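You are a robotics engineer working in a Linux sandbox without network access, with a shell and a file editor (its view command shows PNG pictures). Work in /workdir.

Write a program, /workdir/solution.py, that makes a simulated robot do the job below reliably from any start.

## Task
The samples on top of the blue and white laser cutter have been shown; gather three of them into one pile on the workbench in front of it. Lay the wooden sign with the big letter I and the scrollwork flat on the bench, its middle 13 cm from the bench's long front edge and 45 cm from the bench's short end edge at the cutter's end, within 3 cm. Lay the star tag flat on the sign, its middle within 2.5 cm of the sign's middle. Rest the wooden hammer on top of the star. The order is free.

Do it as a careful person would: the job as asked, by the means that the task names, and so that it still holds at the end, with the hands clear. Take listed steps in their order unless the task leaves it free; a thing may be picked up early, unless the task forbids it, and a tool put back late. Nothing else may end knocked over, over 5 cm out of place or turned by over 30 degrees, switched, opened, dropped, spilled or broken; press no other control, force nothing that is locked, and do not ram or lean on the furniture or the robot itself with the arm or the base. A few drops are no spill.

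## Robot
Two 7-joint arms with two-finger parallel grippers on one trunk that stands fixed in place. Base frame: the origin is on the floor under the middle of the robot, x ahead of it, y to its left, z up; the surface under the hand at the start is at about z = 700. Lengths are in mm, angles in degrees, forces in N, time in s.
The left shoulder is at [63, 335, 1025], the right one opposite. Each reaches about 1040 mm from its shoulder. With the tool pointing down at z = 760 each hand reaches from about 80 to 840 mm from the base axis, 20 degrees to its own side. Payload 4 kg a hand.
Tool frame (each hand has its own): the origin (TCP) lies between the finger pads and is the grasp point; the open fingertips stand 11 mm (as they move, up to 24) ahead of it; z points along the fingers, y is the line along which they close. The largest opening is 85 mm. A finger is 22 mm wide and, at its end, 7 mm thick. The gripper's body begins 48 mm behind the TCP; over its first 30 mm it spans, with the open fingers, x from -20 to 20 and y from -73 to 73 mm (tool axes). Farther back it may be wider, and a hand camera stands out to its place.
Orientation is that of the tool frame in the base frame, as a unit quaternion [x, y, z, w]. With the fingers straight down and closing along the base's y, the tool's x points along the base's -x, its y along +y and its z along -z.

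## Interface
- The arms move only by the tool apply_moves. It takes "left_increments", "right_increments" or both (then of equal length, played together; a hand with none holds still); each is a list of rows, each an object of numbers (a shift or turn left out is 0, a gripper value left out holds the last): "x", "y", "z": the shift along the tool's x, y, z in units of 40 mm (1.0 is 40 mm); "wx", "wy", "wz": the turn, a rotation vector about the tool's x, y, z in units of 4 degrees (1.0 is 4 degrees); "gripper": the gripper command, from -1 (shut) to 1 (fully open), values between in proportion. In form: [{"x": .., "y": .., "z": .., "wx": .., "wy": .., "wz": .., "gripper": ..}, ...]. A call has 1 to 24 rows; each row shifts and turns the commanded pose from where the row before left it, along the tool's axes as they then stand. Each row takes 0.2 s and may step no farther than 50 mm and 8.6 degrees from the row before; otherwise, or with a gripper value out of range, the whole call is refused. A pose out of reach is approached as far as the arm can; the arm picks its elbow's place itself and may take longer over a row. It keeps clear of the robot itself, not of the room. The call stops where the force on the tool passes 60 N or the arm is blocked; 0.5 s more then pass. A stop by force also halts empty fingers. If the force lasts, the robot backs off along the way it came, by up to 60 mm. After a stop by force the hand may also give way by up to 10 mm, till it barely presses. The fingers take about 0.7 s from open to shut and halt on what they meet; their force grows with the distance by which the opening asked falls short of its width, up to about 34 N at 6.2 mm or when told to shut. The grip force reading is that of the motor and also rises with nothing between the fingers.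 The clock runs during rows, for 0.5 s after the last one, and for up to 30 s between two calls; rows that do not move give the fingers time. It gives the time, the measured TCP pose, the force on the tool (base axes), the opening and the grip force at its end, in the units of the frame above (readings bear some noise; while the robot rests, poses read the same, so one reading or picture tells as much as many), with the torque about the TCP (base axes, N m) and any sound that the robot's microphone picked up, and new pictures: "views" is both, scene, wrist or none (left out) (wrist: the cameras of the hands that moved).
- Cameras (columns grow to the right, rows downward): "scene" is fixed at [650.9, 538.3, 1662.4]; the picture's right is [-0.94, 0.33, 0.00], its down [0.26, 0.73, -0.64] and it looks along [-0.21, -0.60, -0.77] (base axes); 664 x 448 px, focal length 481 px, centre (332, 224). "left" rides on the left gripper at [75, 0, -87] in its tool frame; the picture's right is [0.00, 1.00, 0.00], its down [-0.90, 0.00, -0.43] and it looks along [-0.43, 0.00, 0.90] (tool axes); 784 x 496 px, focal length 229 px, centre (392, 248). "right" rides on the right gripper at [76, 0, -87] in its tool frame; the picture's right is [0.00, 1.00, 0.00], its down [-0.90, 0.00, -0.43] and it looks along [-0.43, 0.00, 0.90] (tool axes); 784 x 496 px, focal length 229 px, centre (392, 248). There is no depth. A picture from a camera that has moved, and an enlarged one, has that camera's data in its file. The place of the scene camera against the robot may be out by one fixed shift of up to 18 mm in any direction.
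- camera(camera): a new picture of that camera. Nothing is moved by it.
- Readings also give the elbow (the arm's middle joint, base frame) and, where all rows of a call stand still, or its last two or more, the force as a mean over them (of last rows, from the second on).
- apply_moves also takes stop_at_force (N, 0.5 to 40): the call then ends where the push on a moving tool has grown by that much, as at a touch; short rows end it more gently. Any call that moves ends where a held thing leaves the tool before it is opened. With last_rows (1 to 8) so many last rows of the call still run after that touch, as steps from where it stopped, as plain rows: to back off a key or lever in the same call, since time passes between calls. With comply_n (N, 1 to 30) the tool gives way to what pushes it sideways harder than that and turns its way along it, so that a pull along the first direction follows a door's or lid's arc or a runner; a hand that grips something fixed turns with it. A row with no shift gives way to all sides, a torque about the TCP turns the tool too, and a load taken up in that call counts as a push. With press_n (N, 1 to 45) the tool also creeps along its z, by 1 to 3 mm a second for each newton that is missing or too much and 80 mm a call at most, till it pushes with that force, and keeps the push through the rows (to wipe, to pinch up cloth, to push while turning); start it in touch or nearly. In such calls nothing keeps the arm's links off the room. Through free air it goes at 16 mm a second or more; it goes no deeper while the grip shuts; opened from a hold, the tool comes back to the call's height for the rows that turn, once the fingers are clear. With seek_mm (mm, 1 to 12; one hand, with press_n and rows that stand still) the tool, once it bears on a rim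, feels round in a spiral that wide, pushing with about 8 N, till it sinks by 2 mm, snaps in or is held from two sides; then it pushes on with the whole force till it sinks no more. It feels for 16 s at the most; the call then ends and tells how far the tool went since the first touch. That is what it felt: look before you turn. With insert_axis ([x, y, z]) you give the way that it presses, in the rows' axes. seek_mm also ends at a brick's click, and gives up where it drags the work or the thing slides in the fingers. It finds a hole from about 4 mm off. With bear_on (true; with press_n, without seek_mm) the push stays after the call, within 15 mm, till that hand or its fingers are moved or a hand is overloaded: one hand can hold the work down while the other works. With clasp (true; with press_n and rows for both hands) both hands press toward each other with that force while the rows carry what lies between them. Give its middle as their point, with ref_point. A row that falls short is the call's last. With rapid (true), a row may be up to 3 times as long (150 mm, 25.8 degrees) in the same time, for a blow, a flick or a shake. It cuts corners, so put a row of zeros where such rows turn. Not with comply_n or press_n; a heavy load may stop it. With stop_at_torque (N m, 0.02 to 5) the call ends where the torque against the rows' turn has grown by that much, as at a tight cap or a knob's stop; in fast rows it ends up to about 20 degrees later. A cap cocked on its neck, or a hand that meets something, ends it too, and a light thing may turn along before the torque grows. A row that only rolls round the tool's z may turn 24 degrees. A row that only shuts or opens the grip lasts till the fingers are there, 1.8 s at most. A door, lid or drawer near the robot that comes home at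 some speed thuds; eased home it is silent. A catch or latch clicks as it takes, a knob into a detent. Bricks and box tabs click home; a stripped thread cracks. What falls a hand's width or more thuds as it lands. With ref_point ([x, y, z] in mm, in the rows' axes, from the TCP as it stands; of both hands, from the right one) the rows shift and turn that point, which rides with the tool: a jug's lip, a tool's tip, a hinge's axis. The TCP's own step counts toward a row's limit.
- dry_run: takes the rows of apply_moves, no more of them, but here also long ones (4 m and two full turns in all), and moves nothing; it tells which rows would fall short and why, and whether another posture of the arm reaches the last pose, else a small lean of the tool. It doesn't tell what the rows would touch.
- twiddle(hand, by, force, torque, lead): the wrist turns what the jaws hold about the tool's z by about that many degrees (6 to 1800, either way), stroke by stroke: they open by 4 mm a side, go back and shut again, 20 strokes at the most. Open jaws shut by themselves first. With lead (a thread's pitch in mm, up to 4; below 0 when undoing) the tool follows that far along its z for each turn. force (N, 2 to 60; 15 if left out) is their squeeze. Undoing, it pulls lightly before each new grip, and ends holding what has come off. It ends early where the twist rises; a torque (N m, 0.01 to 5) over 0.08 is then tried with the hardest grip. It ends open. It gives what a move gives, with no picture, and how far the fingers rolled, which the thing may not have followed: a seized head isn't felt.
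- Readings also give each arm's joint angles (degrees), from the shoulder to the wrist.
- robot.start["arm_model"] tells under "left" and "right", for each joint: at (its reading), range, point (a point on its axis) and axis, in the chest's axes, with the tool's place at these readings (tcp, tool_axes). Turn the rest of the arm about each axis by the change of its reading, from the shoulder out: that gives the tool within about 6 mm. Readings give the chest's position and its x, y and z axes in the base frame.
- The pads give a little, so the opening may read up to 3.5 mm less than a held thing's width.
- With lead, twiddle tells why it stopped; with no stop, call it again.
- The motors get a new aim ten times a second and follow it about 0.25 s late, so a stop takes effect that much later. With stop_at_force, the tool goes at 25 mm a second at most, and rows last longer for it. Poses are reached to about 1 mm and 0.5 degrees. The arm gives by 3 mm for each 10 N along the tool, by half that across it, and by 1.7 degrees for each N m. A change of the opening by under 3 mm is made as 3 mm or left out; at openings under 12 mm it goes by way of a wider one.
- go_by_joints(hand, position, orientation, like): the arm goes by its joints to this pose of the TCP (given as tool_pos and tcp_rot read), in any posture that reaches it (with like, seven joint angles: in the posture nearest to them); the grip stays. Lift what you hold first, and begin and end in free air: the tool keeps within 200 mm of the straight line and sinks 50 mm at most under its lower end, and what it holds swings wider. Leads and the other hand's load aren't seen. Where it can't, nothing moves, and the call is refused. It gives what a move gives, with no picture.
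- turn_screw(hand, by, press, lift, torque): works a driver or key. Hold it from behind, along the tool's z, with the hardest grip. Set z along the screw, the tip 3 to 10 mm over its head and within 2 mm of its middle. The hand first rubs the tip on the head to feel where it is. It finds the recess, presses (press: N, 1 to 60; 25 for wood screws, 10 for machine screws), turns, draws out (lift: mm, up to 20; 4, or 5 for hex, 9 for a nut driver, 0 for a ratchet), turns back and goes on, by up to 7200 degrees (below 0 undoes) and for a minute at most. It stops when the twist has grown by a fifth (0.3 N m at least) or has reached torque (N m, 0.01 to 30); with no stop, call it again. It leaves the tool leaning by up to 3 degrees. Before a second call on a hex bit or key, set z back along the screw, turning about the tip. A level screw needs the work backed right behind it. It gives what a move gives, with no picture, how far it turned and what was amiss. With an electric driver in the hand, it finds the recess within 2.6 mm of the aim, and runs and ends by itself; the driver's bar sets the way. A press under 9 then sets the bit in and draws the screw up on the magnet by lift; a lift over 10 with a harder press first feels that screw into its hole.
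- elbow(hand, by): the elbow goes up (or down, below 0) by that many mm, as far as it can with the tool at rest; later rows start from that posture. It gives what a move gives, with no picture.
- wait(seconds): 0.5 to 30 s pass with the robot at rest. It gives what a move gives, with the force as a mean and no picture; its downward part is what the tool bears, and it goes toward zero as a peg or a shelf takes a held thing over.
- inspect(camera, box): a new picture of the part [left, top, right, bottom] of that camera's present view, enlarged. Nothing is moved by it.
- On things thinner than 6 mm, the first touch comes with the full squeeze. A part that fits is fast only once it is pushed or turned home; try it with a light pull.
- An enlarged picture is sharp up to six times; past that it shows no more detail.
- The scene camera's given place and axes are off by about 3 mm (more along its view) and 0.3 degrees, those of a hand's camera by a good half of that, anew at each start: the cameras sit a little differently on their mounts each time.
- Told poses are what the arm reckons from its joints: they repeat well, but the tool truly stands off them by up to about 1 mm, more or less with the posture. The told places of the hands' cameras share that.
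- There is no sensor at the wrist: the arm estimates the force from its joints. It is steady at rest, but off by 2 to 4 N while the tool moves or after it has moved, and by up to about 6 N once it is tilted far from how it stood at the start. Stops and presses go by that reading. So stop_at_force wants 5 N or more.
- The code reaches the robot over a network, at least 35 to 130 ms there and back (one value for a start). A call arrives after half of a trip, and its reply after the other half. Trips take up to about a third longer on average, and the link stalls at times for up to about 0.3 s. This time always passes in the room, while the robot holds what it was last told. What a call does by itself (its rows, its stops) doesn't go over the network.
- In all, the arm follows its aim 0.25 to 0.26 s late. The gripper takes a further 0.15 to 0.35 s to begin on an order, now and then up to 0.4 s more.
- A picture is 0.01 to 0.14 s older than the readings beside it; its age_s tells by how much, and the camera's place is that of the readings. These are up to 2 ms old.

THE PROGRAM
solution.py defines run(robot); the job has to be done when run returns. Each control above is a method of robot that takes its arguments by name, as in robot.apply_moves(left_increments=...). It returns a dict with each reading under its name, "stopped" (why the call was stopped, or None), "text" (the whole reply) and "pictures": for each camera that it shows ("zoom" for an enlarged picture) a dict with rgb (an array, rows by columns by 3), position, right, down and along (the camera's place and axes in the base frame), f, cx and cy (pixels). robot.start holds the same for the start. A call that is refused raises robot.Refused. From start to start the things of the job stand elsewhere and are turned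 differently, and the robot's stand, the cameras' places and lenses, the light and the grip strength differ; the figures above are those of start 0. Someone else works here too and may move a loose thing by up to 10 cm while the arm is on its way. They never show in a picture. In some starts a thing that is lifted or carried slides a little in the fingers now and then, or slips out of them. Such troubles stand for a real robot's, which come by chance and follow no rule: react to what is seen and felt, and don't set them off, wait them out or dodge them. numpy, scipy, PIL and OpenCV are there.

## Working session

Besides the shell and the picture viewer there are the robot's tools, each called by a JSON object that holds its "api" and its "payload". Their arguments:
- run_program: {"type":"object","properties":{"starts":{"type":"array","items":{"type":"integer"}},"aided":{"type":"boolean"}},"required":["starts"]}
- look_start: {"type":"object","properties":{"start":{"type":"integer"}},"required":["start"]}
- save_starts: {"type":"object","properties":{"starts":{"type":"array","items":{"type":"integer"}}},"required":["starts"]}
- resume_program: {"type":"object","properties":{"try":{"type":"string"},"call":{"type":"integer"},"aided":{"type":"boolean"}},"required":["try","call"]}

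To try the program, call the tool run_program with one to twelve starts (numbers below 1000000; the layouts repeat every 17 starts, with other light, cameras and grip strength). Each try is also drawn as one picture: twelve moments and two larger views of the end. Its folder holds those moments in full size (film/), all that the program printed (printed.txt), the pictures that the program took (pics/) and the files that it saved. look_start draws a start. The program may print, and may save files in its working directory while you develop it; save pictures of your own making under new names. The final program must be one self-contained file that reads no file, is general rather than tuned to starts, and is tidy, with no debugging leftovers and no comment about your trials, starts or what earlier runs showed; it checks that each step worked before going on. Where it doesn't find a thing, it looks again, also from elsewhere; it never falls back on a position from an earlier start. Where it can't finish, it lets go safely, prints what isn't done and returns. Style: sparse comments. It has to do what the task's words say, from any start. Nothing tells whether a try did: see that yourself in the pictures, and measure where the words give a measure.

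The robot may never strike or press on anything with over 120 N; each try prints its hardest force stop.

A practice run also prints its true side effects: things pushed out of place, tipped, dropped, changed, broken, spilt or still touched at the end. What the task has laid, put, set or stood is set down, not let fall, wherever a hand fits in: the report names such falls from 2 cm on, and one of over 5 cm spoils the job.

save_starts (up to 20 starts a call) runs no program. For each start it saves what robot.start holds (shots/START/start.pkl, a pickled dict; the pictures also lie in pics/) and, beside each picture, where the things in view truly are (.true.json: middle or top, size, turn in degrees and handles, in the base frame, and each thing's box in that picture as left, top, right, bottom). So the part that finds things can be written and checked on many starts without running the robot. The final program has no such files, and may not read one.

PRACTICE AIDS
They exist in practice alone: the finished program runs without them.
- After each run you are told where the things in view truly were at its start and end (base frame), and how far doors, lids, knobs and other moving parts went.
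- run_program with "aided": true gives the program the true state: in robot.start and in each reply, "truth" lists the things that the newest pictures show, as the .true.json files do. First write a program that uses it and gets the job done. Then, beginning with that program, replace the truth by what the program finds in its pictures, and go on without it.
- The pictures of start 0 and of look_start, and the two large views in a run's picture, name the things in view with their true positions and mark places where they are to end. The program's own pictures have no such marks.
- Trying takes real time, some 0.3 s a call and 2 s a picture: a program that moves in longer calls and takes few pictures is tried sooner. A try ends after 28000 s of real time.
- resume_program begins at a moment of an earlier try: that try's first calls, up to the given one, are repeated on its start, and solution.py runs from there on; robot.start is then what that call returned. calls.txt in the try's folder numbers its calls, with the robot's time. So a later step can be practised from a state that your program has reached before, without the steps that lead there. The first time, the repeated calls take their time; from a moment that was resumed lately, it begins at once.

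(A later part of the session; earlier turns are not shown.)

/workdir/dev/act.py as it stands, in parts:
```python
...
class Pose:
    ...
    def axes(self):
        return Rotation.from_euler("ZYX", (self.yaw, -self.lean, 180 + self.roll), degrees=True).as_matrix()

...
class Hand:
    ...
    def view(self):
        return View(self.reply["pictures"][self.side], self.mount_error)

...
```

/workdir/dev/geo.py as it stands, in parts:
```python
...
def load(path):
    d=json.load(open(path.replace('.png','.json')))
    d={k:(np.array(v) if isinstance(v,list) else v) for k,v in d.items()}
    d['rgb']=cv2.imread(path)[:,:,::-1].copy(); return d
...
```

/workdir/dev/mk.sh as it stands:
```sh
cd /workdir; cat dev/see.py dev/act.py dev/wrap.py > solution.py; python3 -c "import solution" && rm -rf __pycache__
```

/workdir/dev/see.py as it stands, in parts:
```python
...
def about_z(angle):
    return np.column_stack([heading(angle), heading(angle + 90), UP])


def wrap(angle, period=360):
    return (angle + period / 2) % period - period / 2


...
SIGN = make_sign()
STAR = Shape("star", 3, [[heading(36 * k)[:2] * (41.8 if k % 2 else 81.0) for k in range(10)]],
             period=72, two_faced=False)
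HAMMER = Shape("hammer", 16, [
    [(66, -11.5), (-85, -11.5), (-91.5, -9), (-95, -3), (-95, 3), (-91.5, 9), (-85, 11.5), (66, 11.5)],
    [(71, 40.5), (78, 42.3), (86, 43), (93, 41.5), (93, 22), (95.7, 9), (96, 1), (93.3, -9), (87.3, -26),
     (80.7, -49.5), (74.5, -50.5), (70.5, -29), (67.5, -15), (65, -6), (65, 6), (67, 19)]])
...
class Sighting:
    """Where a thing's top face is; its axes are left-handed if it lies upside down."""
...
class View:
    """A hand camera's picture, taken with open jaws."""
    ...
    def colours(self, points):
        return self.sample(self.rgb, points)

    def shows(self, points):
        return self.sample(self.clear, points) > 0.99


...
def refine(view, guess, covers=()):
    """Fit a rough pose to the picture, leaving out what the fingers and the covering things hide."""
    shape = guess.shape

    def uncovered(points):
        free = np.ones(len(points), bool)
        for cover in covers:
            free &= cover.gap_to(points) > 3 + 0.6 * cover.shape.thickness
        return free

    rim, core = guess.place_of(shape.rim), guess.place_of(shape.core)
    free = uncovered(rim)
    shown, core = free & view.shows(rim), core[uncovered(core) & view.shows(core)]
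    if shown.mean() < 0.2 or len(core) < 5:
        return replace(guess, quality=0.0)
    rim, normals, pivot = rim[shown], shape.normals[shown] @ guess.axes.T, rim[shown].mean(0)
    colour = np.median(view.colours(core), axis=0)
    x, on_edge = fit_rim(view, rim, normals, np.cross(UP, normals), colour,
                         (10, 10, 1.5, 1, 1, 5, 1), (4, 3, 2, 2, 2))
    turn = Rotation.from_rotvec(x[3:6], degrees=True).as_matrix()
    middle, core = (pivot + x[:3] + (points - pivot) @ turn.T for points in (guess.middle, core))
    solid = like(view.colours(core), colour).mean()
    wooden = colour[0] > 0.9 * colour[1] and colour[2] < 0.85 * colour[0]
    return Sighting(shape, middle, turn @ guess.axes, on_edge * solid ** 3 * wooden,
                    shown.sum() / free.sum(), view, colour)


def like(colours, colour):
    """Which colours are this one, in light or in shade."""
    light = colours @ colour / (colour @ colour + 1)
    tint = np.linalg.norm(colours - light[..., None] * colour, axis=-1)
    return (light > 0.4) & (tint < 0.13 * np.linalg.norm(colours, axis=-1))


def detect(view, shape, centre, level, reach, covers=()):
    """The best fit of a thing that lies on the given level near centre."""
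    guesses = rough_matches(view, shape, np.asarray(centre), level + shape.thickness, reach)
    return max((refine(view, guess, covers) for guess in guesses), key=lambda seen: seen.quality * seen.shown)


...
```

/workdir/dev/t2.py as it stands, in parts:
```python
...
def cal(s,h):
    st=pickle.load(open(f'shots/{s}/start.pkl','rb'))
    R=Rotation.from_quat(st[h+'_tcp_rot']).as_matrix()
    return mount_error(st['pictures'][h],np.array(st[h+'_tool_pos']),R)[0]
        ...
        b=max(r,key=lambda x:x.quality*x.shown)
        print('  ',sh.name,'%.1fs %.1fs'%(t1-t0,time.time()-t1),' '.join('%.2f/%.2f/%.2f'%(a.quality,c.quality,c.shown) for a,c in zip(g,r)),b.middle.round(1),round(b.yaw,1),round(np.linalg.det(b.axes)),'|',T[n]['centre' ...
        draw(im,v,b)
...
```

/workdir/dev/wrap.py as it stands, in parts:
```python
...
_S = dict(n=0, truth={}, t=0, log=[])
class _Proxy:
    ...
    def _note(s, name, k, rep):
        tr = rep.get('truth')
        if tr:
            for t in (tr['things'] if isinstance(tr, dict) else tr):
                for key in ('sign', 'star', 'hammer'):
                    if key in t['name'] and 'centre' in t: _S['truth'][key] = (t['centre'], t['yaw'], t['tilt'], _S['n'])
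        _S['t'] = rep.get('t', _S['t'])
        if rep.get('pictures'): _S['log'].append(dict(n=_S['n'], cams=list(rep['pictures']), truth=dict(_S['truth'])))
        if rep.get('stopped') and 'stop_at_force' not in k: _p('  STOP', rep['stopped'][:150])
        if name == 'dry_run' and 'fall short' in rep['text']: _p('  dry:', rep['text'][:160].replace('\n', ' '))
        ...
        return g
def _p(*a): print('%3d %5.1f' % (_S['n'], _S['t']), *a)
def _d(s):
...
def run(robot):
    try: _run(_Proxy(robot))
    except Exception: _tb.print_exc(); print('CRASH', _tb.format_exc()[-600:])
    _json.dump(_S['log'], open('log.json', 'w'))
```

{"api": "run_program", "payload": {"starts": [0,17,34], "aided": true}}

```text
start 0: the program ran to its end; ended at 552 s after 397 calls; force stops 0; side effects: none; picture: runs/009_start0/film.png
truly, at the start (base frame, mm): monogram sign middle [719.0, 49.0, 951.0], turned -90.0 degrees; bench front top [360.0, -620.0, 700.0], turned -90.0 degrees; star tag middle [651.0, -224.0, 951.0], turned -90.0 degrees; wooden hammer middle [700.0, 221.0, 959.0], turned 29.0 degrees; laser power switch middle [640.0, -323.0, 952.0], turned to 11.0 degrees (shut -11.0, open 11.0); beam ready key middle [677.0, -289.0, 954.0], slid to -0.0 (shut 0.0, open 3.0); pumpkin tag middle [740.0, -125.0, 951.0], turned -90.0 degrees; spider cutout middle [748.0, -109.0, 957.0], turned -36.0 degrees; spider cutout middle [747.0, -113.0, 954.0], turned -38.0 degrees
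truly, at the end (base frame, mm): monogram sign middle [671.0, 114.0, 951.0], turned -88.0 degrees; bench front top [360.0, -620.0, 700.0], turned -90.0 degrees; star tag middle [651.0, -224.0, 951.0], turned -90.0 degrees; wooden hammer middle [690.0, 236.0, 959.0], turned 18.0 degrees; laser lid middle [722.0, 103.0, 945.0], turned to -0.0 degrees (shut 0.0, open 100.0); sleigh side middle [906.0, 34.0, 963.0], turned -90.0 degrees; sleigh side middle [896.0, 12.0, 951.0], turned -91.0 degrees; sleigh floor panel middle [872.0, 0.0, 954.0], turned -90.0 degrees; sleigh front panel middle [904.0, 2.0, 957.0], turned -90.0 degrees; sleigh back panel middle [907.0, 3.0, 960.0], turned -90.0 degrees; spider cutout middle [748.0, -109.0, 957.0], turned -36.0 degrees; spider cutout middle [747.0, -113.0, 954.0], turned -38.0 degrees; pumpkin tag middle [740.0, -125.0, 951.0], turned -90.0 degrees; board scrap middle [533.0, 134.0, 701.0], turned -90.0 degrees; spare lead middle [536.0, 150.0, 703.0]; heart tag middle [789.0, -236.0, 957.0], turned -87.0 degrees
truly, parts that move: laser power switch turns from -11 (shut) to 11 (open) degrees: 11 at the start, 11 to 11 on the way, 11 at the end; beam ready key slides from 0 (shut) to 3 (open) mm: -0 at the start, -0 to -0 on the way, -0 at the end; test pulse key slides from 0 (shut) to 3 (open) mm: -0 at the start, -0 to -0 on the way, -0 at the end; tube current knob turns from 0 (shut) to 270 (open) degrees: 81 at the start, 81 to 81 on the way, 81 at the end; laser lid turns from 0 (shut) to 100 (open) degrees: -0 at the start, -0 to -0 on the way, -0 at the end
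20.0: F 3 27.9/33 | 27.6/32 tilt 1 sh [0 0 1] | 27.6/32 tilt 0 sh [0 0 1] | 27.6/32 tilt 1 sh [0 3 0]
EXP u 57.0 lean 6 ask 24.5: F 4 27.9/19 | 27.9/19 tilt 0 sh [0 1 0] | 27.9/18 tilt 0 sh [-1  0  0] | 27.9/19 tilt 0 sh [0 3 1]
EXP u 54.5 lean 25 ask 20.0: F 3 28.3/32 | 28.3/31 tilt 5 sh [-4 -4  0] | 28.3/32 tilt 5 sh [-4 -3 -1] | 28.3/32 tilt 5 sh [-4 -1  0]
EXP u 60.0 lean 25 ask 20.0: F 4 27.2/33 | 27.2/33 tilt 4 sh [-1 -2  0] | 27.2/33 tilt 4 sh [ 0 -2  0] | 27.2/32 tilt 5 sh [-1  2  0]
EXP u 57.0 lean 25 ask 20.0: F 3 27.6/34 | 27.6/33 tilt 0 sh [-1 -1  1] | 27.6/33 tilt 1 sh [-1  0  0] | 26.8/30 tilt 1 sh [-2  1  0]
EXP u 57.0 lean 25 ask 24.5: F 3 27.9/17 | 27.6/20 tilt 4 sh [ 0 -1 -3] | 27.6/20 tilt 4 sh [ 1  0 -3] | 27.6/20 tilt 5 sh [ 0  2 -3]
EXP u 57.0 lean 15 ask 20.0: F 3 27.9/33 | 27.6/33 tilt 0 sh [0 1 1] | 27.6/32 tilt 0 sh [0 0 1] | 27.6/33 tilt 0 sh [-1  4  1]
EXP u 57.0 lean 15 ask 24.5: F 4 27.2/20 | 27.2/20 tilt 0 sh [-1 -2  0] | 27.2/20 tilt 0 sh [-1 -3  0] | 27.2/20 tilt 1 sh [-1  0  1]
EXP u 57.0 lean 6 ask 20.0: F 3 27.9/33 | 27.9/34 tilt 0 sh [0 1 0] | 27.9/33 tilt 0 sh [0 0 1] | 27.9/33 tilt 0 sh [0 3 0]
EXP u 57.0 lean 6 ask 24.5: F 3 27.9/18 | 27.9/18 tilt 0 sh [0 0 0] | 27.9/18 tilt 0 sh [0 0 0] | 27.9/18 tilt 0 sh [0 1 0]
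EXP u 54.5 lean 25 ask 20.0: F 2 28.9/33 | 28.3/33 tilt 0 sh [ 0 -1  0] | 28.3/33 tilt 0 sh [-1  0  0] | 28.3/33 tilt 0 sh [-1  0  1]
EXP u 60.0 lean 25 ask 20.0: F 2 26.8/33 | 26.4/32 tilt 0 sh [-1 -1  0] | 26.4/32 tilt 0 sh [-1 -2  0] | 25.6/20 tilt 8 sh [-3 -1 -7]
EXP u 57.0 lean 25 ask 20.0: F 3 27.9/33 | 27.6/33 tilt 0 sh [ 0 -1  0] | 27.6/33 tilt 0 sh [ 0 -1  0] | 27.6/33 tilt 0 sh [-1  2  0]
EXP u 57.0 lean 25 ask 24.5: F 2 27.9/20 | 27.6/19 tilt 5 sh [ 0 -1 -3] | 27.6/18 tilt 6 sh [ 0 -1 -5] | 27.6/18 tilt 7 sh [ 0  1 -5]
EXP u 57.0 lean 15 ask 20.0: F 4 27.6/34 | 27.6/0 tilt 5 sh [ 0  0 -4] | 27.6/32 tilt 5 sh [ 0 -1 -3] | 20.3/0 tilt 4 sh [-17   6 -41] LOST
EXP u 57.0 lean 15 ask 24.5: F 3 28.3/18 | 24.3/0 tilt 5 sh [ -2   0 -10] LOST
EXP u 57.0 lean 6 ask 20.0: F 5 28.3/33 | 28.3/33 tilt 5 sh [ 1 -2  0] | 28.3/32 tilt 5 sh [ 1 -1 -1] | 28.3/34 tilt 5 sh [0 3 0]
EXP u 57.0 lean 6 ask 24.5: F 3 27.9/18 | 24.9/0 tilt 0 sh [  1   0 -10] LOST
EXP u 54.5 lean 25 ask 20.0: F 4 28.9/33 | 28.3/33 tilt 0 sh [ 0 -1  0] | 28.3/33 tilt 0 sh [ 0 -1  0] | 28.3/32 tilt 0 sh [-1  1  1]
EXP u 60.0 lean 25 ask 20.0: F 2 26.8/32 | 26.8/34 tilt 0 sh [0 0 1] | 26.8/33 tilt 0 sh [0 1 0] | 26.8/33 tilt 0 sh [-1  3  1]

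start 17: the program ran to its end; ended at 569 s after 393 calls; force stops 0; side effects: none; picture: runs/009_start17/film.png
truly, at the start (base frame, mm): monogram sign middle [719.0, 49.0, 951.0], turned -90.0 degrees; bench front top [360.0, -620.0, 700.0], turned -90.0 degrees; star tag middle [651.0, -224.0, 951.0], turned -90.0 degrees; wooden hammer middle [700.0, 221.0, 959.0], turned 29.0 degrees; laser power switch middle [640.0, -323.0, 952.0], turned to 11.0 degrees (shut -11.0, open 11.0); beam ready key middle [677.0, -289.0, 954.0], slid to -0.0 (shut 0.0, open 3.0); test pulse key middle [677.0, -337.0, 954.0], slid to -0.0 (shut 0.0, open 3.0); pumpkin tag middle [740.0, -125.0, 951.0], turned -90.0 degrees; spider cutout middle [748.0, -109.0, 957.0], turned -36.0 degrees; spider cutout middle [747.0, -113.0, 954.0], turned -38.0 degrees; tube current knob middle [715.0, -339.0, 959.0], turned to 81.0 degrees (shut 0.0, open 270.0); heart tag middle [787.0, -242.0, 960.0], turned -90.0 degrees; heart tag middle [789.0, -236.0, 957.0], turned -87.0 degrees; heart tag middle [789.0, -236.0, 954.0], turned -87.0 degrees; heart tag middle [790.0, -236.0, 951.0], turned -87.0 degrees; board scrap middle [535.0, -182.0, 701.0], turned -90.0 degrees
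truly, at the end (base frame, mm): monogram sign middle [675.0, 116.0, 959.0], turned -88.0 degrees; bench front top [360.0, -620.0, 700.0], turned -90.0 degrees; star tag middle [651.0, -224.0, 951.0], turned -90.0 degrees; wooden hammer middle [689.0, 231.0, 959.0], turned 21.0 degrees; laser lid middle [722.0, 103.0, 945.0], turned to -0.0 degrees (shut 0.0, open 100.0); sleigh side middle [906.0, 34.0, 963.0], turned -90.0 degrees; sleigh side middle [896.0, 12.0, 951.0], turned -91.0 degrees; sleigh floor panel middle [872.0, 0.0, 954.0], turned -90.0 degrees; sleigh front panel middle [904.0, 2.0, 957.0], turned -90.0 degrees; sleigh back panel middle [907.0, 3.0, 960.0], turned -90.0 degrees; spider cutout middle [748.0, -109.0, 957.0], turned -36.0 degrees; spider cutout middle [747.0, -113.0, 954.0], turned -38.0 degrees; pumpkin tag middle [740.0, -125.0, 951.0], turned -90.0 degrees; board scrap middle [533.0, 134.0, 701.0], turned -90.0 degrees; spare lead middle [536.0, 150.0, 703.0]; heart tag middle [789.0, -236.0, 957.0], turned -87.0 degrees
truly, parts that move: laser power switch turns from -11 (shut) to 11 (open) degrees: 11 at the start, 11 to 11 on the way, 11 at the end; beam ready key slides from 0 (shut) to 3 (open) mm: -0 at the start, -0 to -0 on the way, -0 at the end; test pulse key slides from 0 (shut) to 3 (open) mm: -0 at the start, -0 to -0 on the way, -0 at the end; tube current knob turns from 0 (shut) to 270 (open) degrees: 81 at the start, 81 to 81 on the way, 81 at the end; laser lid turns from 0 (shut) to 100 (open) degrees: -0 at the start, -0 to -0 on the way, -0 at the end
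24.5: F 2 28.1/20 | 28.1/20 tilt 0 sh [-1 -3 -6] | 28.1/20 tilt 0 sh [-2 -4 -7] | 28.1/20 tilt 1 sh [-2 -1 -7]
EXP u 57.0 lean 6 ask 20.0: F 2 28.9/34 | 28.9/34 tilt 0 sh [-2 -3 -7] | 28.9/34 tilt 0 sh [-1 -3 -6] | 28.9/34 tilt 0 sh [-2 -2 -6]
EXP u 57.0 lean 6 ask 24.5: F 4 28.5/18 | 28.5/18 tilt 0 sh [-3 -3 -6] | 28.5/17 tilt 0 sh [-3 -3 -6] | 28.5/17 tilt 0 sh [-2 -2 -6]
EXP u 54.5 lean 25 ask 20.0: F 4 28.5/34 | 28.5/34 tilt 5 sh [-4 -5 -1] | 28.5/34 tilt 5 sh [-5 -5 -1] | 28.5/34 tilt 5 sh [-4 -4 -1]
EXP u 60.0 lean 25 ask 20.0: F 3 27.8/34 | 27.8/34 tilt 4 sh [ 0 -3  0] | 27.8/34 tilt 4 sh [ 0 -3  0] | 27.8/33 tilt 4 sh [ 1 -2  0]
EXP u 57.0 lean 25 ask 20.0: F 2 28.1/34 | 28.1/34 tilt 0 sh [-1 -3  0] | 28.1/34 tilt 0 sh [ 0 -3  1] | 28.1/34 tilt 0 sh [-1 -2  0]
EXP u 57.0 lean 25 ask 24.5: F 3 28.9/17 | 28.9/18 tilt 5 sh [-2 -3  0] | 28.9/17 tilt 5 sh [-2 -2  1] | 28.9/18 tilt 5 sh [-2 -2  1]
EXP u 57.0 lean 15 ask 20.0: F 4 28.1/34 | 28.1/34 tilt 0 sh [-2 -4 -7] | 28.1/34 tilt 0 sh [-2 -4 -6] | 28.1/34 tilt 0 sh [-2 -2 -6]
EXP u 57.0 lean 15 ask 24.5: F 3 28.5/20 | 28.5/20 tilt 0 sh [ 0 -2  1] | 28.5/20 tilt 0 sh [ 0 -2  1] | 28.5/20 tilt 0 sh [ 0 -2  1]
EXP u 57.0 lean 6 ask 20.0: F 3 28.5/34 | 28.5/34 tilt 0 sh [ 0 -1  1] | 28.5/34 tilt 0 sh [ 0 -1  0] | 28.5/33 tilt 0 sh [0 0 0]
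EXP u 57.0 lean 6 ask 24.5: F 3 24.8/1
EXP u 54.5 lean 25 ask 20.0: F 3 28.5/34 | 28.5/34 tilt 5 sh [-4 -4 -1] | 28.5/34 tilt 5 sh [-4 -5  0] | 28.5/34 tilt 5 sh [-5 -3  0]
EXP u 60.0 lean 25 ask 20.0: F 3 28.1/34 | 28.1/34 tilt 5 sh [ 0 -2  0] | 28.1/34 tilt 5 sh [ 0 -3  0] | 28.1/33 tilt 5 sh [ 0 -1 -1]
EXP u 57.0 lean 25 ask 20.0: F 5 28.5/34 | 28.5/34 tilt 5 sh [-2 -3  0] | 28.5/34 tilt 5 sh [-2 -3  0] | 28.5/34 tilt 6 sh [-2 -2  0]
EXP u 57.0 lean 25 ask 24.5: F 3 28.9/20 | 28.5/20 tilt 5 sh [-2 -3  0] | 28.5/20 tilt 5 sh [-1 -2 -1] | 28.5/20 tilt 5 sh [-1 -1 -1]
EXP u 57.0 lean 15 ask 20.0: F 3 28.5/33 | 28.5/33 tilt 5 sh [-2 -4 -1] | 28.5/33 tilt 5 sh [-2 -4 -1] | 28.5/33 tilt 5 sh [-3 -2  0]
EXP u 57.0 lean 15 ask 24.5: F 4 28.9/21 | 28.5/20 tilt 5 sh [-2 -3  0] | 28.5/20 tilt 5 sh [-2 -3  0] | 28.5/20 tilt 5 sh [-2 -1  0]
EXP u 57.0 lean 6 ask 20.0: F 5 20.4/1
EXP u 57.0 lean 6 ask 24.5: F 3 24.8/0
EXP u 54.5 lean 25 ask 20.0: F 2 28.5/34 | 28.5/34 tilt 5 sh [-6 -5 -1] | 28.5/34 tilt 5 sh [-5 -5 -1] | 28.5/34 tilt 5 sh [-5 -4 -1]
EXP u 60.0 lean 25 ask 20.0: F 4 28.1/34 | 27.8/33 tilt 5 sh [-1 -3  0] | 27.8/32 tilt 5 sh [-1 -2  0] | 27.8/33 tilt 5 sh [ 0 -2  0]

start 34: the program ran to its end; ended at 601 s after 406 calls; force stops 0; side effects: none; picture: runs/009_start34/film.png
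truly, at the start (base frame, mm): monogram sign middle [719.0, 49.0, 951.0], turned -90.0 degrees; bench front top [360.0, -620.0, 700.0], turned -90.0 degrees; star tag middle [651.0, -224.0, 951.0], turned -90.0 degrees; wooden hammer middle [700.0, 221.0, 959.0], turned 29.0 degrees; laser power switch middle [640.0, -323.0, 952.0], turned to 11.0 degrees (shut -11.0, open 11.0); beam ready key middle [677.0, -289.0, 954.0], slid to -0.0 (shut 0.0, open 3.0); laser lid middle [722.0, 103.0, 945.0], turned to -0.0 degrees (shut 0.0, open 100.0); pumpkin tag middle [740.0, -125.0, 951.0], turned -90.0 degrees
truly, at the end (base frame, mm): monogram sign middle [672.0, 118.0, 951.0], turned -91.0 degrees; bench front top [360.0, -620.0, 700.0], turned -90.0 degrees; star tag middle [651.0, -224.0, 951.0], turned -90.0 degrees; wooden hammer middle [689.0, 238.0, 959.0], turned 16.0 degrees; laser lid middle [722.0, 103.0, 945.0], turned to -0.0 degrees (shut 0.0, open 100.0); sleigh side middle [906.0, 34.0, 963.0], turned -90.0 degrees; sleigh side middle [896.0, 12.0, 951.0], turned -91.0 degrees; sleigh floor panel middle [872.0, 0.0, 954.0], turned -90.0 degrees; sleigh front panel middle [904.0, 2.0, 957.0], turned -90.0 degrees; sleigh back panel middle [907.0, 3.0, 960.0], turned -90.0 degrees; spider cutout middle [748.0, -109.0, 957.0], turned -36.0 degrees; spider cutout middle [747.0, -113.0, 954.0], turned -38.0 degrees; pumpkin tag middle [740.0, -125.0, 951.0], turned -90.0 degrees; board scrap middle [533.0, 134.0, 701.0], turned -90.0 degrees; spare lead middle [536.0, 150.0, 703.0]; heart tag middle [789.0, -236.0, 957.0], turned -87.0 degrees
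truly, parts that move: laser power switch turns from -11 (shut) to 11 (open) degrees: 11 at the start, 11 to 11 on the way, 11 at the end; beam ready key slides from 0 (shut) to 3 (open) mm: -0 at the start, -0 to -0 on the way, -0 at the end; laser lid turns from 0 (shut) to 100 (open) degrees: -0 at the start, -0 to -0 on the way, -0 at the end; tube current knob turns from 0 (shut) to 270 (open) degrees: 81 at the start, 81 to 81 on the way, 81 at the end
5: F 4 28.0/20 | 28.0/20 tilt 1 sh [ 0 -1  1] | 28.0/20 tilt 0 sh [-1 -1  1] | 27.6/20 tilt 1 sh [0 0 1]
EXP u 54.5 lean 25 ask 20.0: F 4 28.3/21 | 28.3/21 tilt 5 sh [-4 -3  0] | 28.3/21 tilt 5 sh [-3 -3  0] | 28.3/21 tilt 4 sh [-4 -3  0]
EXP u 60.0 lean 25 ask 20.0: F 5 27.3/21 | 27.3/21 tilt 1 sh [ 0 -1 -5] | 27.3/22 tilt 1 sh [ 0 -2 -5] | 27.3/21 tilt 1 sh [ 0 -2 -5]
EXP u 57.0 lean 25 ask 20.0: F 5 28.0/21 | 28.0/22 tilt 0 sh [ 0 -3  0] | 28.0/21 tilt 0 sh [ 0 -2  0] | 28.0/21 tilt 1 sh [ 0 -1 -1]
EXP u 57.0 lean 25 ask 24.5: F 6 28.0/6 | 27.6/5 tilt 5 sh [ 0 -3 -4] | 27.3/5 tilt 17 sh [  2  -4 -13] | 27.3/6 tilt 17 sh [  1  -4 -13]
EXP u 57.0 lean 15 ask 20.0: F 6 27.6/22 | 27.6/21 tilt 0 sh [ 0 -2  1] | 27.6/21 tilt 0 sh [ 0 -2  0] | 27.6/21 tilt 0 sh [ 0 -1  1]
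EXP u 57.0 lean 15 ask 24.5: F 4 28.0/7 | 28.0/5 tilt 5 sh [-1 -4 -4] | 27.6/6 tilt 5 sh [-1 -3 -4] | 27.6/6 tilt 6 sh [ 0 -3 -4]
EXP u 57.0 lean 6 ask 20.0: F 4 28.0/21 | 28.0/21 tilt 0 sh [ 0 -3  1] | 28.0/21 tilt 0 sh [ 0 -4  1] | 28.0/22 tilt 0 sh [ 0 -3  1]
EXP u 57.0 lean 6 ask 24.5: F 6 28.3/6 | 28.0/6 tilt 0 sh [-1 -4  1] | 28.0/6 tilt 1 sh [-1 -4  0] | 28.0/6 tilt 1 sh [-1 -4  0]
EXP u 54.5 lean 25 ask 20.0: F 5 28.3/21 | 28.3/22 tilt 0 sh [-2 -2  1] | 28.3/21 tilt 0 sh [-2 -3  0] | 28.3/21 tilt 0 sh [-2 -2  0]
EXP u 60.0 lean 25 ask 20.0: F 4 26.2/21 | 26.2/21 tilt 0 sh [-1 -3  0] | 26.2/21 tilt 0 sh [-1 -2  1] | 26.2/21 tilt 0 sh [-1 -2  0]
EXP u 57.0 lean 25 ask 20.0: F 4 28.0/21 | 28.0/21 tilt 0 sh [ 0 -1  1] | 28.0/21 tilt 0 sh [ 0 -1  0] | 28.0/22 tilt 1 sh [0 0 0]
EXP u 57.0 lean 25 ask 24.5: F 5 27.6/6 | 27.6/5 tilt 5 sh [-1 -3 -4] | 27.3/5 tilt 16 sh [  1  -4 -13] | 27.3/5 tilt 16 sh [  1  -4 -13]
EXP u 57.0 lean 15 ask 20.0: F 4 28.0/22 | 28.0/21 tilt 0 sh [ 0 -3  0] | 28.0/21 tilt 0 sh [ 0 -3  0] | 28.0/21 tilt 1 sh [ 0 -2  0]
EXP u 57.0 lean 15 ask 24.5: F 4 27.6/21 | 27.6/21 tilt 0 sh [ 0 -3  1] | 27.6/20 tilt 0 sh [-1 -2  1] | 27.6/20 tilt 0 sh [-1 -3  1]
EXP u 57.0 lean 6 ask 20.0: F 6 28.0/21 | 28.0/21 tilt 0 sh [ 0 -2  0] | 28.0/21 tilt 0 sh [ 0 -1  1] | 28.0/22 tilt 0 sh [ 0 -2  1]
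EXP u 57.0 lean 6 ask 24.5: F 6 28.0/6 | 28.0/5 tilt 0 sh [ 0 -1  1] | 28.0/5 tilt 0 sh [ 0 -1  1] | 28.0/6 tilt 0 sh [ 0 -2  1]
EXP u 54.5 lean 25 ask 20.0: F 3 28.7/22 | 28.7/22 tilt 0 sh [-2 -2  1] | 28.7/22 tilt 0 sh [-1 -2  1] | 28.7/21 tilt 0 sh [-2 -2  0]
EXP u 60.0 lean 25 ask 20.0: F 4 26.9/21 | 26.9/22 tilt 0 sh [0 0 1] | 26.9/21 tilt 0 sh [ 1 -1  1] | 26.9/21 tilt 0 sh [0 0 0]
```

```bash
cd /workdir; for d in runs/009_*; do echo $d; sort $d/printed.txt | cut -c5-; done
```

```text
runs/009_start0
u 54.5 lean 25 ask 20.0: F 2 28.9/33 | 28.3/33 tilt 0 sh [ 0 -1  0] | 28.3/33 tilt 0 sh [-1  0  0] | 28.3/33 tilt 0 sh [-1  0  1]
u 54.5 lean 25 ask 20.0: F 3 28.3/32 | 28.3/31 tilt 5 sh [-4 -4  0] | 28.3/32 tilt 5 sh [-4 -3 -1] | 28.3/32 tilt 5 sh [-4 -1  0]
u 54.5 lean 25 ask 20.0: F 4 28.9/33 | 28.3/33 tilt 0 sh [ 0 -1  0] | 28.3/33 tilt 0 sh [ 0 -1  0] | 28.3/32 tilt 0 sh [-1  1  1]
u 57.0 lean 15 ask 20.0: F 3 27.9/33 | 27.6/33 tilt 0 sh [0 1 1] | 27.6/32 tilt 0 sh [0 0 1] | 27.6/33 tilt 0 sh [-1  4  1]
u 57.0 lean 15 ask 20.0: F 3 27.9/33 | 27.9/32 tilt 0 sh [0 0 0] | 27.9/32 tilt 0 sh [ 0 -1  0] | 27.9/32 tilt 0 sh [-1  4  0]
u 57.0 lean 15 ask 20.0: F 4 27.6/34 | 27.6/0 tilt 5 sh [ 0  0 -4] | 27.6/32 tilt 5 sh [ 0 -1 -3] | 20.3/0 tilt 4 sh [-17   6 -41] LOST
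u 57.0 lean 15 ask 24.5: F 3 27.9/20 | 27.9/19 tilt 0 sh [ 0 -1  0] | 27.9/19 tilt 0 sh [ 0 -1  1] | 27.9/19 tilt 0 sh [0 0 1]
u 57.0 lean 15 ask 24.5: F 3 28.3/18 | 24.3/0 tilt 5 sh [ -2   0 -10] LOST
u 57.0 lean 15 ask 24.5: F 4 27.2/20 | 27.2/20 tilt 0 sh [-1 -2  0] | 27.2/20 tilt 0 sh [-1 -3  0] | 27.2/20 tilt 1 sh [-1  0  1]
u 57.0 lean 25 ask 20.0: F 3 27.6/34 | 27.6/33 tilt 0 sh [-1 -1  1] | 27.6/33 tilt 1 sh [-1  0  0] | 26.8/30 tilt 1 sh [-2  1  0]
u 57.0 lean 25 ask 20.0: F 3 27.9/33
u 57.0 lean 25 ask 20.0: F 3 27.9/33 | 27.6/33 tilt 0 sh [ 0 -1  0] | 27.6/33 tilt 0 sh [ 0 -1  0] | 27.6/33 tilt 0 sh [-1  2  0]
u 57.0 lean 25 ask 20.0: F 3 27.9/33 | 27.6/33 tilt 0 sh [ 0 -2  0] | 27.6/33 tilt 0 sh [ 0 -2  0] | 27.6/33 tilt 0 sh [-1  0  0]
u 57.0 lean 25 ask 24.5: F 2 27.9/19 | 27.6/18 tilt 5 sh [ 0  0 -4] | 24.3/0 tilt 0 sh [  2  -2 -50] LOST
u 57.0 lean 25 ask 24.5: F 2 27.9/20 | 27.6/19 tilt 5 sh [ 0 -1 -3] | 27.6/18 tilt 6 sh [ 0 -1 -5] | 27.6/18 tilt 7 sh [ 0  1 -5]
u 57.0 lean 25 ask 24.5: F 3 27.9/17 | 27.6/20 tilt 4 sh [ 0 -1 -3] | 27.6/20 tilt 4 sh [ 1  0 -3] | 27.6/20 tilt 5 sh [ 0  2 -3]
u 57.0 lean 6 ask 20.0: F 3 27.9/33 | 27.6/32 tilt 1 sh [0 0 1] | 27.6/32 tilt 0 sh [0 0 1] | 27.6/32 tilt 1 sh [0 3 0]
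u 57.0 lean 6 ask 20.0: F 3 27.9/33 | 27.9/34 tilt 0 sh [0 1 0] | 27.9/33 tilt 0 sh [0 0 1] | 27.9/33 tilt 0 sh [0 3 0]
u 57.0 lean 6 ask 20.0: F 5 28.3/33 | 28.3/33 tilt 5 sh [ 1 -2  0] | 28.3/32 tilt 5 sh [ 1 -1 -1] | 28.3/34 tilt 5 sh [0 3 0]
u 57.0 lean 6 ask 24.5: F 3 27.9/18 | 24.9/0 tilt 0 sh [  1   0 -10] LOST
u 57.0 lean 6 ask 24.5: F 3 27.9/18 | 27.9/18 tilt 0 sh [0 0 0] | 27.9/18 tilt 0 sh [0 0 0] | 27.9/18 tilt 0 sh [0 1 0]
u 57.0 lean 6 ask 24.5: F 4 27.9/19 | 27.9/19 tilt 0 sh [0 1 0] | 27.9/18 tilt 0 sh [-1  0  0] | 27.9/19 tilt 0 sh [0 3 1]
u 60.0 lean 25 ask 20.0: F 2 26.8/32 | 26.8/34 tilt 0 sh [0 0 1] | 26.8/33 tilt 0 sh [0 1 0] | 26.8/33 tilt 0 sh [-1  3  1]
u 60.0 lean 25 ask 20.0: F 2 26.8/33 | 26.4/32 tilt 0 sh [-1 -1  0] | 26.4/32 tilt 0 sh [-1 -2  0] | 25.6/20 tilt 8 sh [-3 -1 -7]
u 60.0 lean 25 ask 20.0: F 4 27.2/33 | 27.2/33 tilt 4 sh [-1 -2  0] | 27.2/33 tilt 4 sh [ 0 -2  0] | 27.2/32 tilt 5 sh [-1  2  0]
runs/009_start17
u 54.5 lean 25 ask 20.0: F 2 28.5/34 | 28.5/34 tilt 5 sh [-6 -5 -1] | 28.5/34 tilt 5 sh [-5 -5 -1] | 28.5/34 tilt 5 sh [-5 -4 -1]
u 54.5 lean 25 ask 20.0: F 3 28.5/34 | 28.5/34 tilt 5 sh [-4 -4 -1] | 28.5/34 tilt 5 sh [-4 -5  0] | 28.5/34 tilt 5 sh [-5 -3  0]
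u 54.5 lean 25 ask 20.0: F 4 28.5/34 | 28.5/34 tilt 5 sh [-4 -5 -1] | 28.5/34 tilt 5 sh [-5 -5 -1] | 28.5/34 tilt 5 sh [-4 -4 -1]
u 57.0 lean 15 ask 20.0: F 2 28.5/34 | 28.5/34 tilt 2 sh [-2 -3 -4] | 28.5/34 tilt 2 sh [-2 -3 -4] | 28.5/34 tilt 1 sh [-2 -2 -4]
u 57.0 lean 15 ask 20.0: F 3 28.5/33 | 28.5/33 tilt 5 sh [-2 -4 -1] | 28.5/33 tilt 5 sh [-2 -4 -1] | 28.5/33 tilt 5 sh [-3 -2  0]
u 57.0 lean 15 ask 20.0: F 4 28.1/34 | 28.1/34 tilt 0 sh [-2 -4 -7] | 28.1/34 tilt 0 sh [-2 -4 -6] | 28.1/34 tilt 0 sh [-2 -2 -6]
u 57.0 lean 15 ask 24.5: F 2 28.1/20 | 28.1/20 tilt 0 sh [-1 -3 -6] | 28.1/20 tilt 0 sh [-2 -4 -7] | 28.1/20 tilt 1 sh [-2 -1 -7]
u 57.0 lean 15 ask 24.5: F 3 28.5/20 | 28.5/20 tilt 0 sh [ 0 -2  1] | 28.5/20 tilt 0 sh [ 0 -2  1] | 28.5/20 tilt 0 sh [ 0 -2  1]
u 57.0 lean 15 ask 24.5: F 4 28.9/21 | 28.5/20 tilt 5 sh [-2 -3  0] | 28.5/20 tilt 5 sh [-2 -3  0] | 28.5/20 tilt 5 sh [-2 -1  0]
u 57.0 lean 25 ask 20.0: F 2 28.1/34 | 28.1/34 tilt 0 sh [-1 -3  0] | 28.1/34 tilt 0 sh [ 0 -3  1] | 28.1/34 tilt 0 sh [-1 -2  0]
u 57.0 lean 25 ask 20.0: F 3 28.5/34
u 57.0 lean 25 ask 20.0: F 3 28.5/34 | 28.5/34 tilt 0 sh [-1 -1  1] | 28.5/34 tilt 0 sh [ 0 -1  0] | 28.5/34 tilt 0 sh [0 0 1]
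u 57.0 lean 25 ask 20.0: F 5 28.5/34 | 28.5/34 tilt 5 sh [-2 -3  0] | 28.5/34 tilt 5 sh [-2 -3  0] | 28.5/34 tilt 6 sh [-2 -2  0]
u 57.0 lean 25 ask 24.5: F 2 28.5/20 | 28.5/20 tilt 5 sh [-2 -2  0] | 28.5/21 tilt 5 sh [-1 -2  0] | 28.5/20 tilt 5 sh [-1 -2  0]
u 57.0 lean 25 ask 24.5: F 3 28.9/17 | 28.9/18 tilt 5 sh [-2 -3  0] | 28.9/17 tilt 5 sh [-2 -2  1] | 28.9/18 tilt 5 sh [-2 -2  1]
u 57.0 lean 25 ask 24.5: F 3 28.9/20 | 28.5/20 tilt 5 sh [-2 -3  0] | 28.5/20 tilt 5 sh [-1 -2 -1] | 28.5/20 tilt 5 sh [-1 -1 -1]
u 57.0 lean 6 ask 20.0: F 2 28.9/34 | 28.9/34 tilt 0 sh [-2 -3 -7] | 28.9/34 tilt 0 sh [-1 -3 -6] | 28.9/34 tilt 0 sh [-2 -2 -6]
u 57.0 lean 6 ask 20.0: F 3 28.5/34 | 28.5/34 tilt 0 sh [ 0 -1  1] | 28.5/34 tilt 0 sh [ 0 -1  0] | 28.5/33 tilt 0 sh [0 0 0]
u 57.0 lean 6 ask 20.0: F 5 20.4/1
u 57.0 lean 6 ask 24.5: F 3 24.8/0
u 57.0 lean 6 ask 24.5: F 3 24.8/1
u 57.0 lean 6 ask 24.5: F 4 28.5/18 | 28.5/18 tilt 0 sh [-3 -3 -6] | 28.5/17 tilt 0 sh [-3 -3 -6] | 28.5/17 tilt 0 sh [-2 -2 -6]
u 60.0 lean 25 ask 20.0: F 3 27.8/34 | 27.8/34 tilt 4 sh [ 0 -3  0] | 27.8/34 tilt 4 sh [ 0 -3  0] | 27.8/33 tilt 4 sh [ 1 -2  0]
u 60.0 lean 25 ask 20.0: F 3 28.1/34 | 28.1/34 tilt 5 sh [ 0 -2  0] | 28.1/34 tilt 5 sh [ 0 -3  0] | 28.1/33 tilt 5 sh [ 0 -1 -1]
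u 60.0 lean 25 ask 20.0: F 4 28.1/34 | 27.8/33 tilt 5 sh [-1 -3  0] | 27.8/32 tilt 5 sh [-1 -2  0] | 27.8/33 tilt 5 sh [ 0 -2  0]
runs/009_start34
u 54.5 lean 25 ask 20.0: F 3 28.7/22 | 28.7/22 tilt 0 sh [-2 -2  1] | 28.7/22 tilt 0 sh [-1 -2  1] | 28.7/21 tilt 0 sh [-2 -2  0]
u 54.5 lean 25 ask 20.0: F 4 28.3/21 | 28.3/21 tilt 5 sh [-4 -3  0] | 28.3/21 tilt 5 sh [-3 -3  0] | 28.3/21 tilt 4 sh [-4 -3  0]
u 54.5 lean 25 ask 20.0: F 5 28.3/21 | 28.3/22 tilt 0 sh [-2 -2  1] | 28.3/21 tilt 0 sh [-2 -3  0] | 28.3/21 tilt 0 sh [-2 -2  0]
u 57.0 lean 15 ask 20.0: F 4 28.0/22 | 28.0/21 tilt 0 sh [ 0 -3  0] | 28.0/21 tilt 0 sh [ 0 -3  0] | 28.0/21 tilt 1 sh [ 0 -2  0]
u 57.0 lean 15 ask 20.0: F 4 28.3/22 | 28.3/21 tilt 5 sh [0 0 1] | 28.3/21 tilt 5 sh [1 0 1] | 28.3/21 tilt 5 sh [0 0 1]
u 57.0 lean 15 ask 20.0: F 6 27.6/22 | 27.6/21 tilt 0 sh [ 0 -2  1] | 27.6/21 tilt 0 sh [ 0 -2  0] | 27.6/21 tilt 0 sh [ 0 -1  1]
u 57.0 lean 15 ask 24.5: F 4 27.6/21 | 27.6/21 tilt 0 sh [ 0 -3  1] | 27.6/20 tilt 0 sh [-1 -2  1] | 27.6/20 tilt 0 sh [-1 -3  1]
u 57.0 lean 15 ask 24.5: F 4 28.0/7 | 28.0/5 tilt 5 sh [-1 -4 -4] | 27.6/6 tilt 5 sh [-1 -3 -4] | 27.6/6 tilt 6 sh [ 0 -3 -4]
u 57.0 lean 15 ask 24.5: F 5 28.7/21 | 28.3/21 tilt 4 sh [ 0 -1  0] | 28.3/20 tilt 4 sh [ 0 -2 -1] | 28.3/21 tilt 4 sh [ 0 -2  0]
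u 57.0 lean 25 ask 20.0: F 4 28.0/21 | 28.0/21 tilt 0 sh [ 0 -1  1] | 28.0/21 tilt 0 sh [ 0 -1  0] | 28.0/22 tilt 1 sh [0 0 0]
u 57.0 lean 25 ask 20.0: F 4 28.0/21 | 28.0/22 tilt 0 sh [ 0 -1  0] | 28.0/21 tilt 0 sh [ 0 -2  1] | 28.0/22 tilt 0 sh [0 1 0]
u 57.0 lean 25 ask 20.0: F 5 27.6/22
u 57.0 lean 25 ask 20.0: F 5 28.0/21 | 28.0/22 tilt 0 sh [ 0 -3  0] | 28.0/21 tilt 0 sh [ 0 -2  0] | 28.0/21 tilt 1 sh [ 0 -1 -1]
u 57.0 lean 25 ask 24.5: F 5 27.6/6 | 27.6/5 tilt 5 sh [-1 -3 -4] | 27.3/5 tilt 16 sh [  1  -4 -13] | 27.3/5 tilt 16 sh [  1  -4 -13]
u 57.0 lean 25 ask 24.5: F 5 28.3/20 | 28.3/21 tilt 5 sh [ 0 -2 -1] | 28.3/20 tilt 5 sh [ 0 -2 -1] | 28.3/21 tilt 5 sh [ 0 -2 -1]
u 57.0 lean 25 ask 24.5: F 6 28.0/6 | 27.6/5 tilt 5 sh [ 0 -3 -4] | 27.3/5 tilt 17 sh [  2  -4 -13] | 27.3/6 tilt 17 sh [  1  -4 -13]
u 57.0 lean 6 ask 20.0: F 4 28.0/21 | 28.0/21 tilt 0 sh [ 0 -3  1] | 28.0/21 tilt 0 sh [ 0 -4  1] | 28.0/22 tilt 0 sh [ 0 -3  1]
u 57.0 lean 6 ask 20.0: F 5 28.3/21 | 28.3/21 tilt 5 sh [ 0 -3  0] | 28.3/21 tilt 4 sh [ 0 -3  1] | 28.3/21 tilt 4 sh [ 0 -3  0]
u 57.0 lean 6 ask 20.0: F 6 28.0/21 | 28.0/21 tilt 0 sh [ 0 -2  0] | 28.0/21 tilt 0 sh [ 0 -1  1] | 28.0/22 tilt 0 sh [ 0 -2  1]
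u 57.0 lean 6 ask 24.5: F 4 28.0/20 | 28.0/20 tilt 1 sh [ 0 -1  1] | 28.0/20 tilt 0 sh [-1 -1  1] | 27.6/20 tilt 1 sh [0 0 1]
u 57.0 lean 6 ask 24.5: F 6 28.0/6 | 28.0/5 tilt 0 sh [ 0 -1  1] | 28.0/5 tilt 0 sh [ 0 -1  1] | 28.0/6 tilt 0 sh [ 0 -2  1]
u 57.0 lean 6 ask 24.5: F 6 28.3/6 | 28.0/6 tilt 0 sh [-1 -4  1] | 28.0/6 tilt 1 sh [-1 -4  0] | 28.0/6 tilt 1 sh [-1 -4  0]
u 60.0 lean 25 ask 20.0: F 4 26.2/21 | 26.2/21 tilt 0 sh [-1 -3  0] | 26.2/21 tilt 0 sh [-1 -2  1] | 26.2/21 tilt 0 sh [-1 -2  0]
u 60.0 lean 25 ask 20.0: F 4 26.9/21 | 26.9/22 tilt 0 sh [0 0 1] | 26.9/21 tilt 0 sh [ 1 -1  1] | 26.9/21 tilt 0 sh [0 0 0]
u 60.0 lean 25 ask 20.0: F 5 27.3/21 | 27.3/21 tilt 1 sh [ 0 -1 -5] | 27.3/22 tilt 1 sh [ 0 -2 -5] | 27.3/21 tilt 1 sh [ 0 -2 -5]
```

```bash
cd /workdir; python3 - <<'E'
import pickle
st=pickle.load(open('shots/0/start.pkl','rb'))
for h in ('left','right'):
    m=st['arm_model'][h]
    print(h, m if not isinstance(m,dict) else '')
    if isinstance(m,dict):
        for k,v in m.items(): 
            if isinstance(v,list) and isinstance(v[0],dict):
                for j in v: print('  ',j)
            else: print('  ',k,v)
E
python3 - <<'E'
s=open('/workdir/dev/wrap.py').read()
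s=s.replace("        if rep.get('stopped') and","        if name in ('apply_moves','go_by_joints','elbow'):\n            h = 'left' if 'left_increments' in k or k.get('hand') == 'left' else 'right'\n            _S.setdefault('tr', []).append('%d %.1f %s p%s q%s w%.1f g%.1f F%s %s' % (_S['n'], rep['t'], h[0], rep[h+'_tool_pos'], np.round(rep[h+'_joint angles']).astype(int), rep[h+'_gripper_width'], rep[h+'_grasp_force'], rep[h+'_wrist_force'], (rep['stopped'] or '')[:90]))\n        if rep.get('stopped') and")
s=s.replace("    _json.dump(_S['log'], open('log.json', 'w'))","    _json.dump(_S['log'], open('log.json', 'w')); open('trace.txt', 'w').write('\\n'.join(_S.get('tr', [])))")
s=s.replace("def _p(*a): print('%3d %5.1f' % (_S['n'], _S['t']), *a)","_OUT = []\ndef _p(*a): _OUT.append(' '.join(map(str, ('%3d %5.1f' % (_S['n'], _S['t']), *a))))")
s=s.replace("open('trace.txt', 'w')","open('events.txt', 'w').write('\\n'.join(_OUT) + '\\n'); open('trace.txt', 'w')")
open('/workdir/dev/wrap.py','w').write(s)
E
```

```text
left 
   at [31.23, 4.01, -0.5, 71.5, 0.02, 104.55, 148.28]
   range [[-175.0, 175.0], [-126.0, 126.0], [-175.0, 175.0], [2.0, 145.0], [-175.0, 175.0], [-117.0, 117.0], [-175.0, 175.0]]
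   point [[60.0, 330.0, -128.4], [62.8, 334.6, 0.0], [78.7, 332.4, 209.9], [87.9, 319.4, 419.7], [256.2, 207.9, 471.9], [343.4, 153.8, 498.4], [343.1, 153.7, 330.9]]
   axis [[0.0, 0.0, -1.0], [0.5184, 0.8551, 0.0], [0.0598, -0.0363, 0.9976], [0.5258, 0.8506, -0.0006], [0.8236, -0.509, 0.2501], [0.5257, 0.8507, -0.0002], [-0.0011, 0.0004, -1.0]]
   slides [False, False, False, False, False, False, False]
   tcp [342.9, 153.8, 188.9]
   tool_axes [[-1.0, -0.0001, 0.0011], [-0.0001, 1.0, 0.0004], [-0.0011, 0.0004, -1.0]]
right 
   at [37.1, 10.19, -0.43, 69.86, 0.08, 99.96, 142.46]
   range [[-175.0, 175.0], [-126.0, 126.0], [-175.0, 175.0], [2.0, 145.0], [-175.0, 175.0], [-117.0, 117.0], [-175.0, 175.0]]
   point [[60.0, -330.0, -128.4], [63.2, -334.3, 0.0], [96.8, -316.9, 207.1], [122.6, -289.4, 414.1], [281.6, -159.3, 450.1], [364.2, -95.6, 468.4], [364.1, -95.6, 301.0]]
   axis [[0.0, 0.0, 1.0], [-0.6032, 0.7976, 0.0], [-0.1411, -0.1068, -0.9842], [-0.6091, 0.7931, 0.0013], [-0.7813, -0.5998, -0.1727], [-0.609, 0.7932, -0.0001], [0.0002, 0.0003, 1.0]]
   slides [False, False, False, False, False, False, False]
   tcp [364.0, -95.6, 158.9]
   tool_axes [[-1.0, 0.0005, 0.0002], [0.0005, 1.0, -0.0003], [-0.0002, -0.0003, -1.0]]
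```

```bash
cd /workdir; python3 - <<'E'
s=open('dev/see.py').read()
s=s.replace('''    free = uncovered(rim)
    shown, core = free & view.shows(rim), core[uncovered(core) & view.shows(core)]
    if shown.mean() < 0.2 or len(core) < 5:
        return replace(guess, quality=0.0)
    rim, normals, pivot = rim[shown], shape.normals[shown] @ guess.axes.T, rim[shown].mean(0)
    colour = np.median(view.colours(core), axis=0)
''','''    free = uncovered(rim)
    shown, core = free & view.shows(rim), core[view.shows(core)]
    if shown.mean() < 0.15 or len(core) < 5:
        return replace(guess, quality=0.0)
    rim, normals, pivot = rim[shown], shape.normals[shown] @ guess.axes.T, rim[shown].mean(0)
    colour = np.median(view.colours(core), axis=0)
''').replace("    solid = like(view.colours(core), colour).mean()\n","    solid = np.mean(like(view.colours(core), colour) | ~uncovered(core))\n")
open('dev/see.py','w').write(s)
E
cat > dev/t3.py <<'E'
import sys; sys.path.insert(0,'dev')
from t2 import *
sign=Sighting(SIGN,np.array([362.8,92.6,703.7]),about_z(25.5)); star=Sighting(STAR,np.array([361.2,97.5,706.2]),about_z(72.5)); ham=Sighting(HAMMER,np.array([350.8,89.9,722.1]),about_z(36.5))
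for n in ('198_left','203_right','206_right','209_right','232_left'):
    v=View(geo.load(f'runs/008_start0/pics/{n}.png'),cal(0,n[4:]))
    for s,cov in ((ham,[]),(star,[ham]),(sign,[star,ham])):
        r=refine(v,refine(v,s,cov),cov); d=detect(v,s.shape,s.middle,s.base,30,cov)
        bad=[refine(v,refine(v,replace(s,middle=s.middle+sh,axes=about_z(s.yaw+a)),cov),cov).quality for sh,a in (((25,0,0),0),((0,30,0),10),((0,0,0),36),((-20,20,0),90),((0,100,0),0),((0,0,0),180))]
        print(n,s.shape.name,'%.2f/%.2f'%(r.quality,r.shown),r.middle.round(1),'det %.2f'%d.quality,d.middle.round(1),round(d.yaw),'bad',np.round(bad,2))
E
python3 dev/t3.py; sh dev/mk.sh
```

```text
198_left hammer 0.67/1.00 [350.9  89.9 721.9] det 0.66 [350.9  89.9 721.9] 36 bad [0.15 0.15 0.11 0.09 0.06 0.39]
198_left star 0.85/1.00 [361.2  99.5 705.9] det 0.85 [361.3  99.4 706. ] 0 bad [0.2  0.1  0.13 0.11 0.09 0.13]
198_left sign 0.73/1.00 [362.6  95.4 703.9] det 0.74 [362.5  95.5 703.9] 26 bad [0.1  0.13 0.14 0.03 0.04 0.12]
203_right hammer 0.76/0.91 [351.2  86.2 722.8] det 0.71 [351.4  86.4 722.5] 37 bad [0.09 0.15 0.11 0.09 0.12 0.35]
203_right star 0.82/1.00 [361.6  96.5 705.9] det 0.85 [361.7  96.4 706. ] 0 bad [0.08 0.15 0.1  0.08 0.17 0.13]
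203_right sign 0.75/1.00 [362.8  92.3 703.7] det 0.76 [362.8  92.3 703.7] 26 bad [0.13 0.12 0.16 0.03 0.   0.18]
206_right hammer 0.62/0.91 [350.5  87.9 722.8] det 0.64 [349.8  87.6 722.3] 37 bad [0.18 0.17 0.12 0.06 0.08 0.35]
206_right star 0.89/1.00 [360.9  97.  705.9] det 0.85 [360.9  96.9 706. ] 0 bad [0.12 0.12 0.11 0.12 0.09 0.13]
206_right sign 0.73/1.00 [362.   92.9 703.7] det 0.72 [362.   92.9 703.7] 25 bad [0.11 0.12 0.17 0.05 0.04 0.14]
209_right hammer 0.73/1.00 [350.9  86.5 723. ] det 0.71 [351.1  86.8 722.6] 37 bad [0.08 0.16 0.1  0.1  0.08 0.33]
209_right star 0.89/1.00 [361.4  96.6 705.9] det 0.90 [361.4  96.5 706.1] 0 bad [0.09 0.12 0.1  0.12 0.08 0.15]
209_right sign 0.75/1.00 [362.5  92.4 703.9] det 0.75 [362.5  92.4 703.9] 26 bad [0.14 0.12 0.17 0.03 0.07 0.15]
232_left hammer 0.00/0.00 [350.8  89.9 722.1] det 0.51 [343.5 130.  722.2] -178 bad [0.   0.   0.   0.19 0.15 0.  ]
232_left star 0.00/0.00 [361.2  97.5 706.2] det 0.35 [349.5 127.3 706.2] 10 bad [0.   0.28 0.   0.3  0.11 0.  ]
232_left sign 0.00/0.00 [362.8  92.6 703.7] det 0.00 [341.5  87.3 703.7] -153 bad [0.   0.   0.   0.   0.05 0.  ]
```

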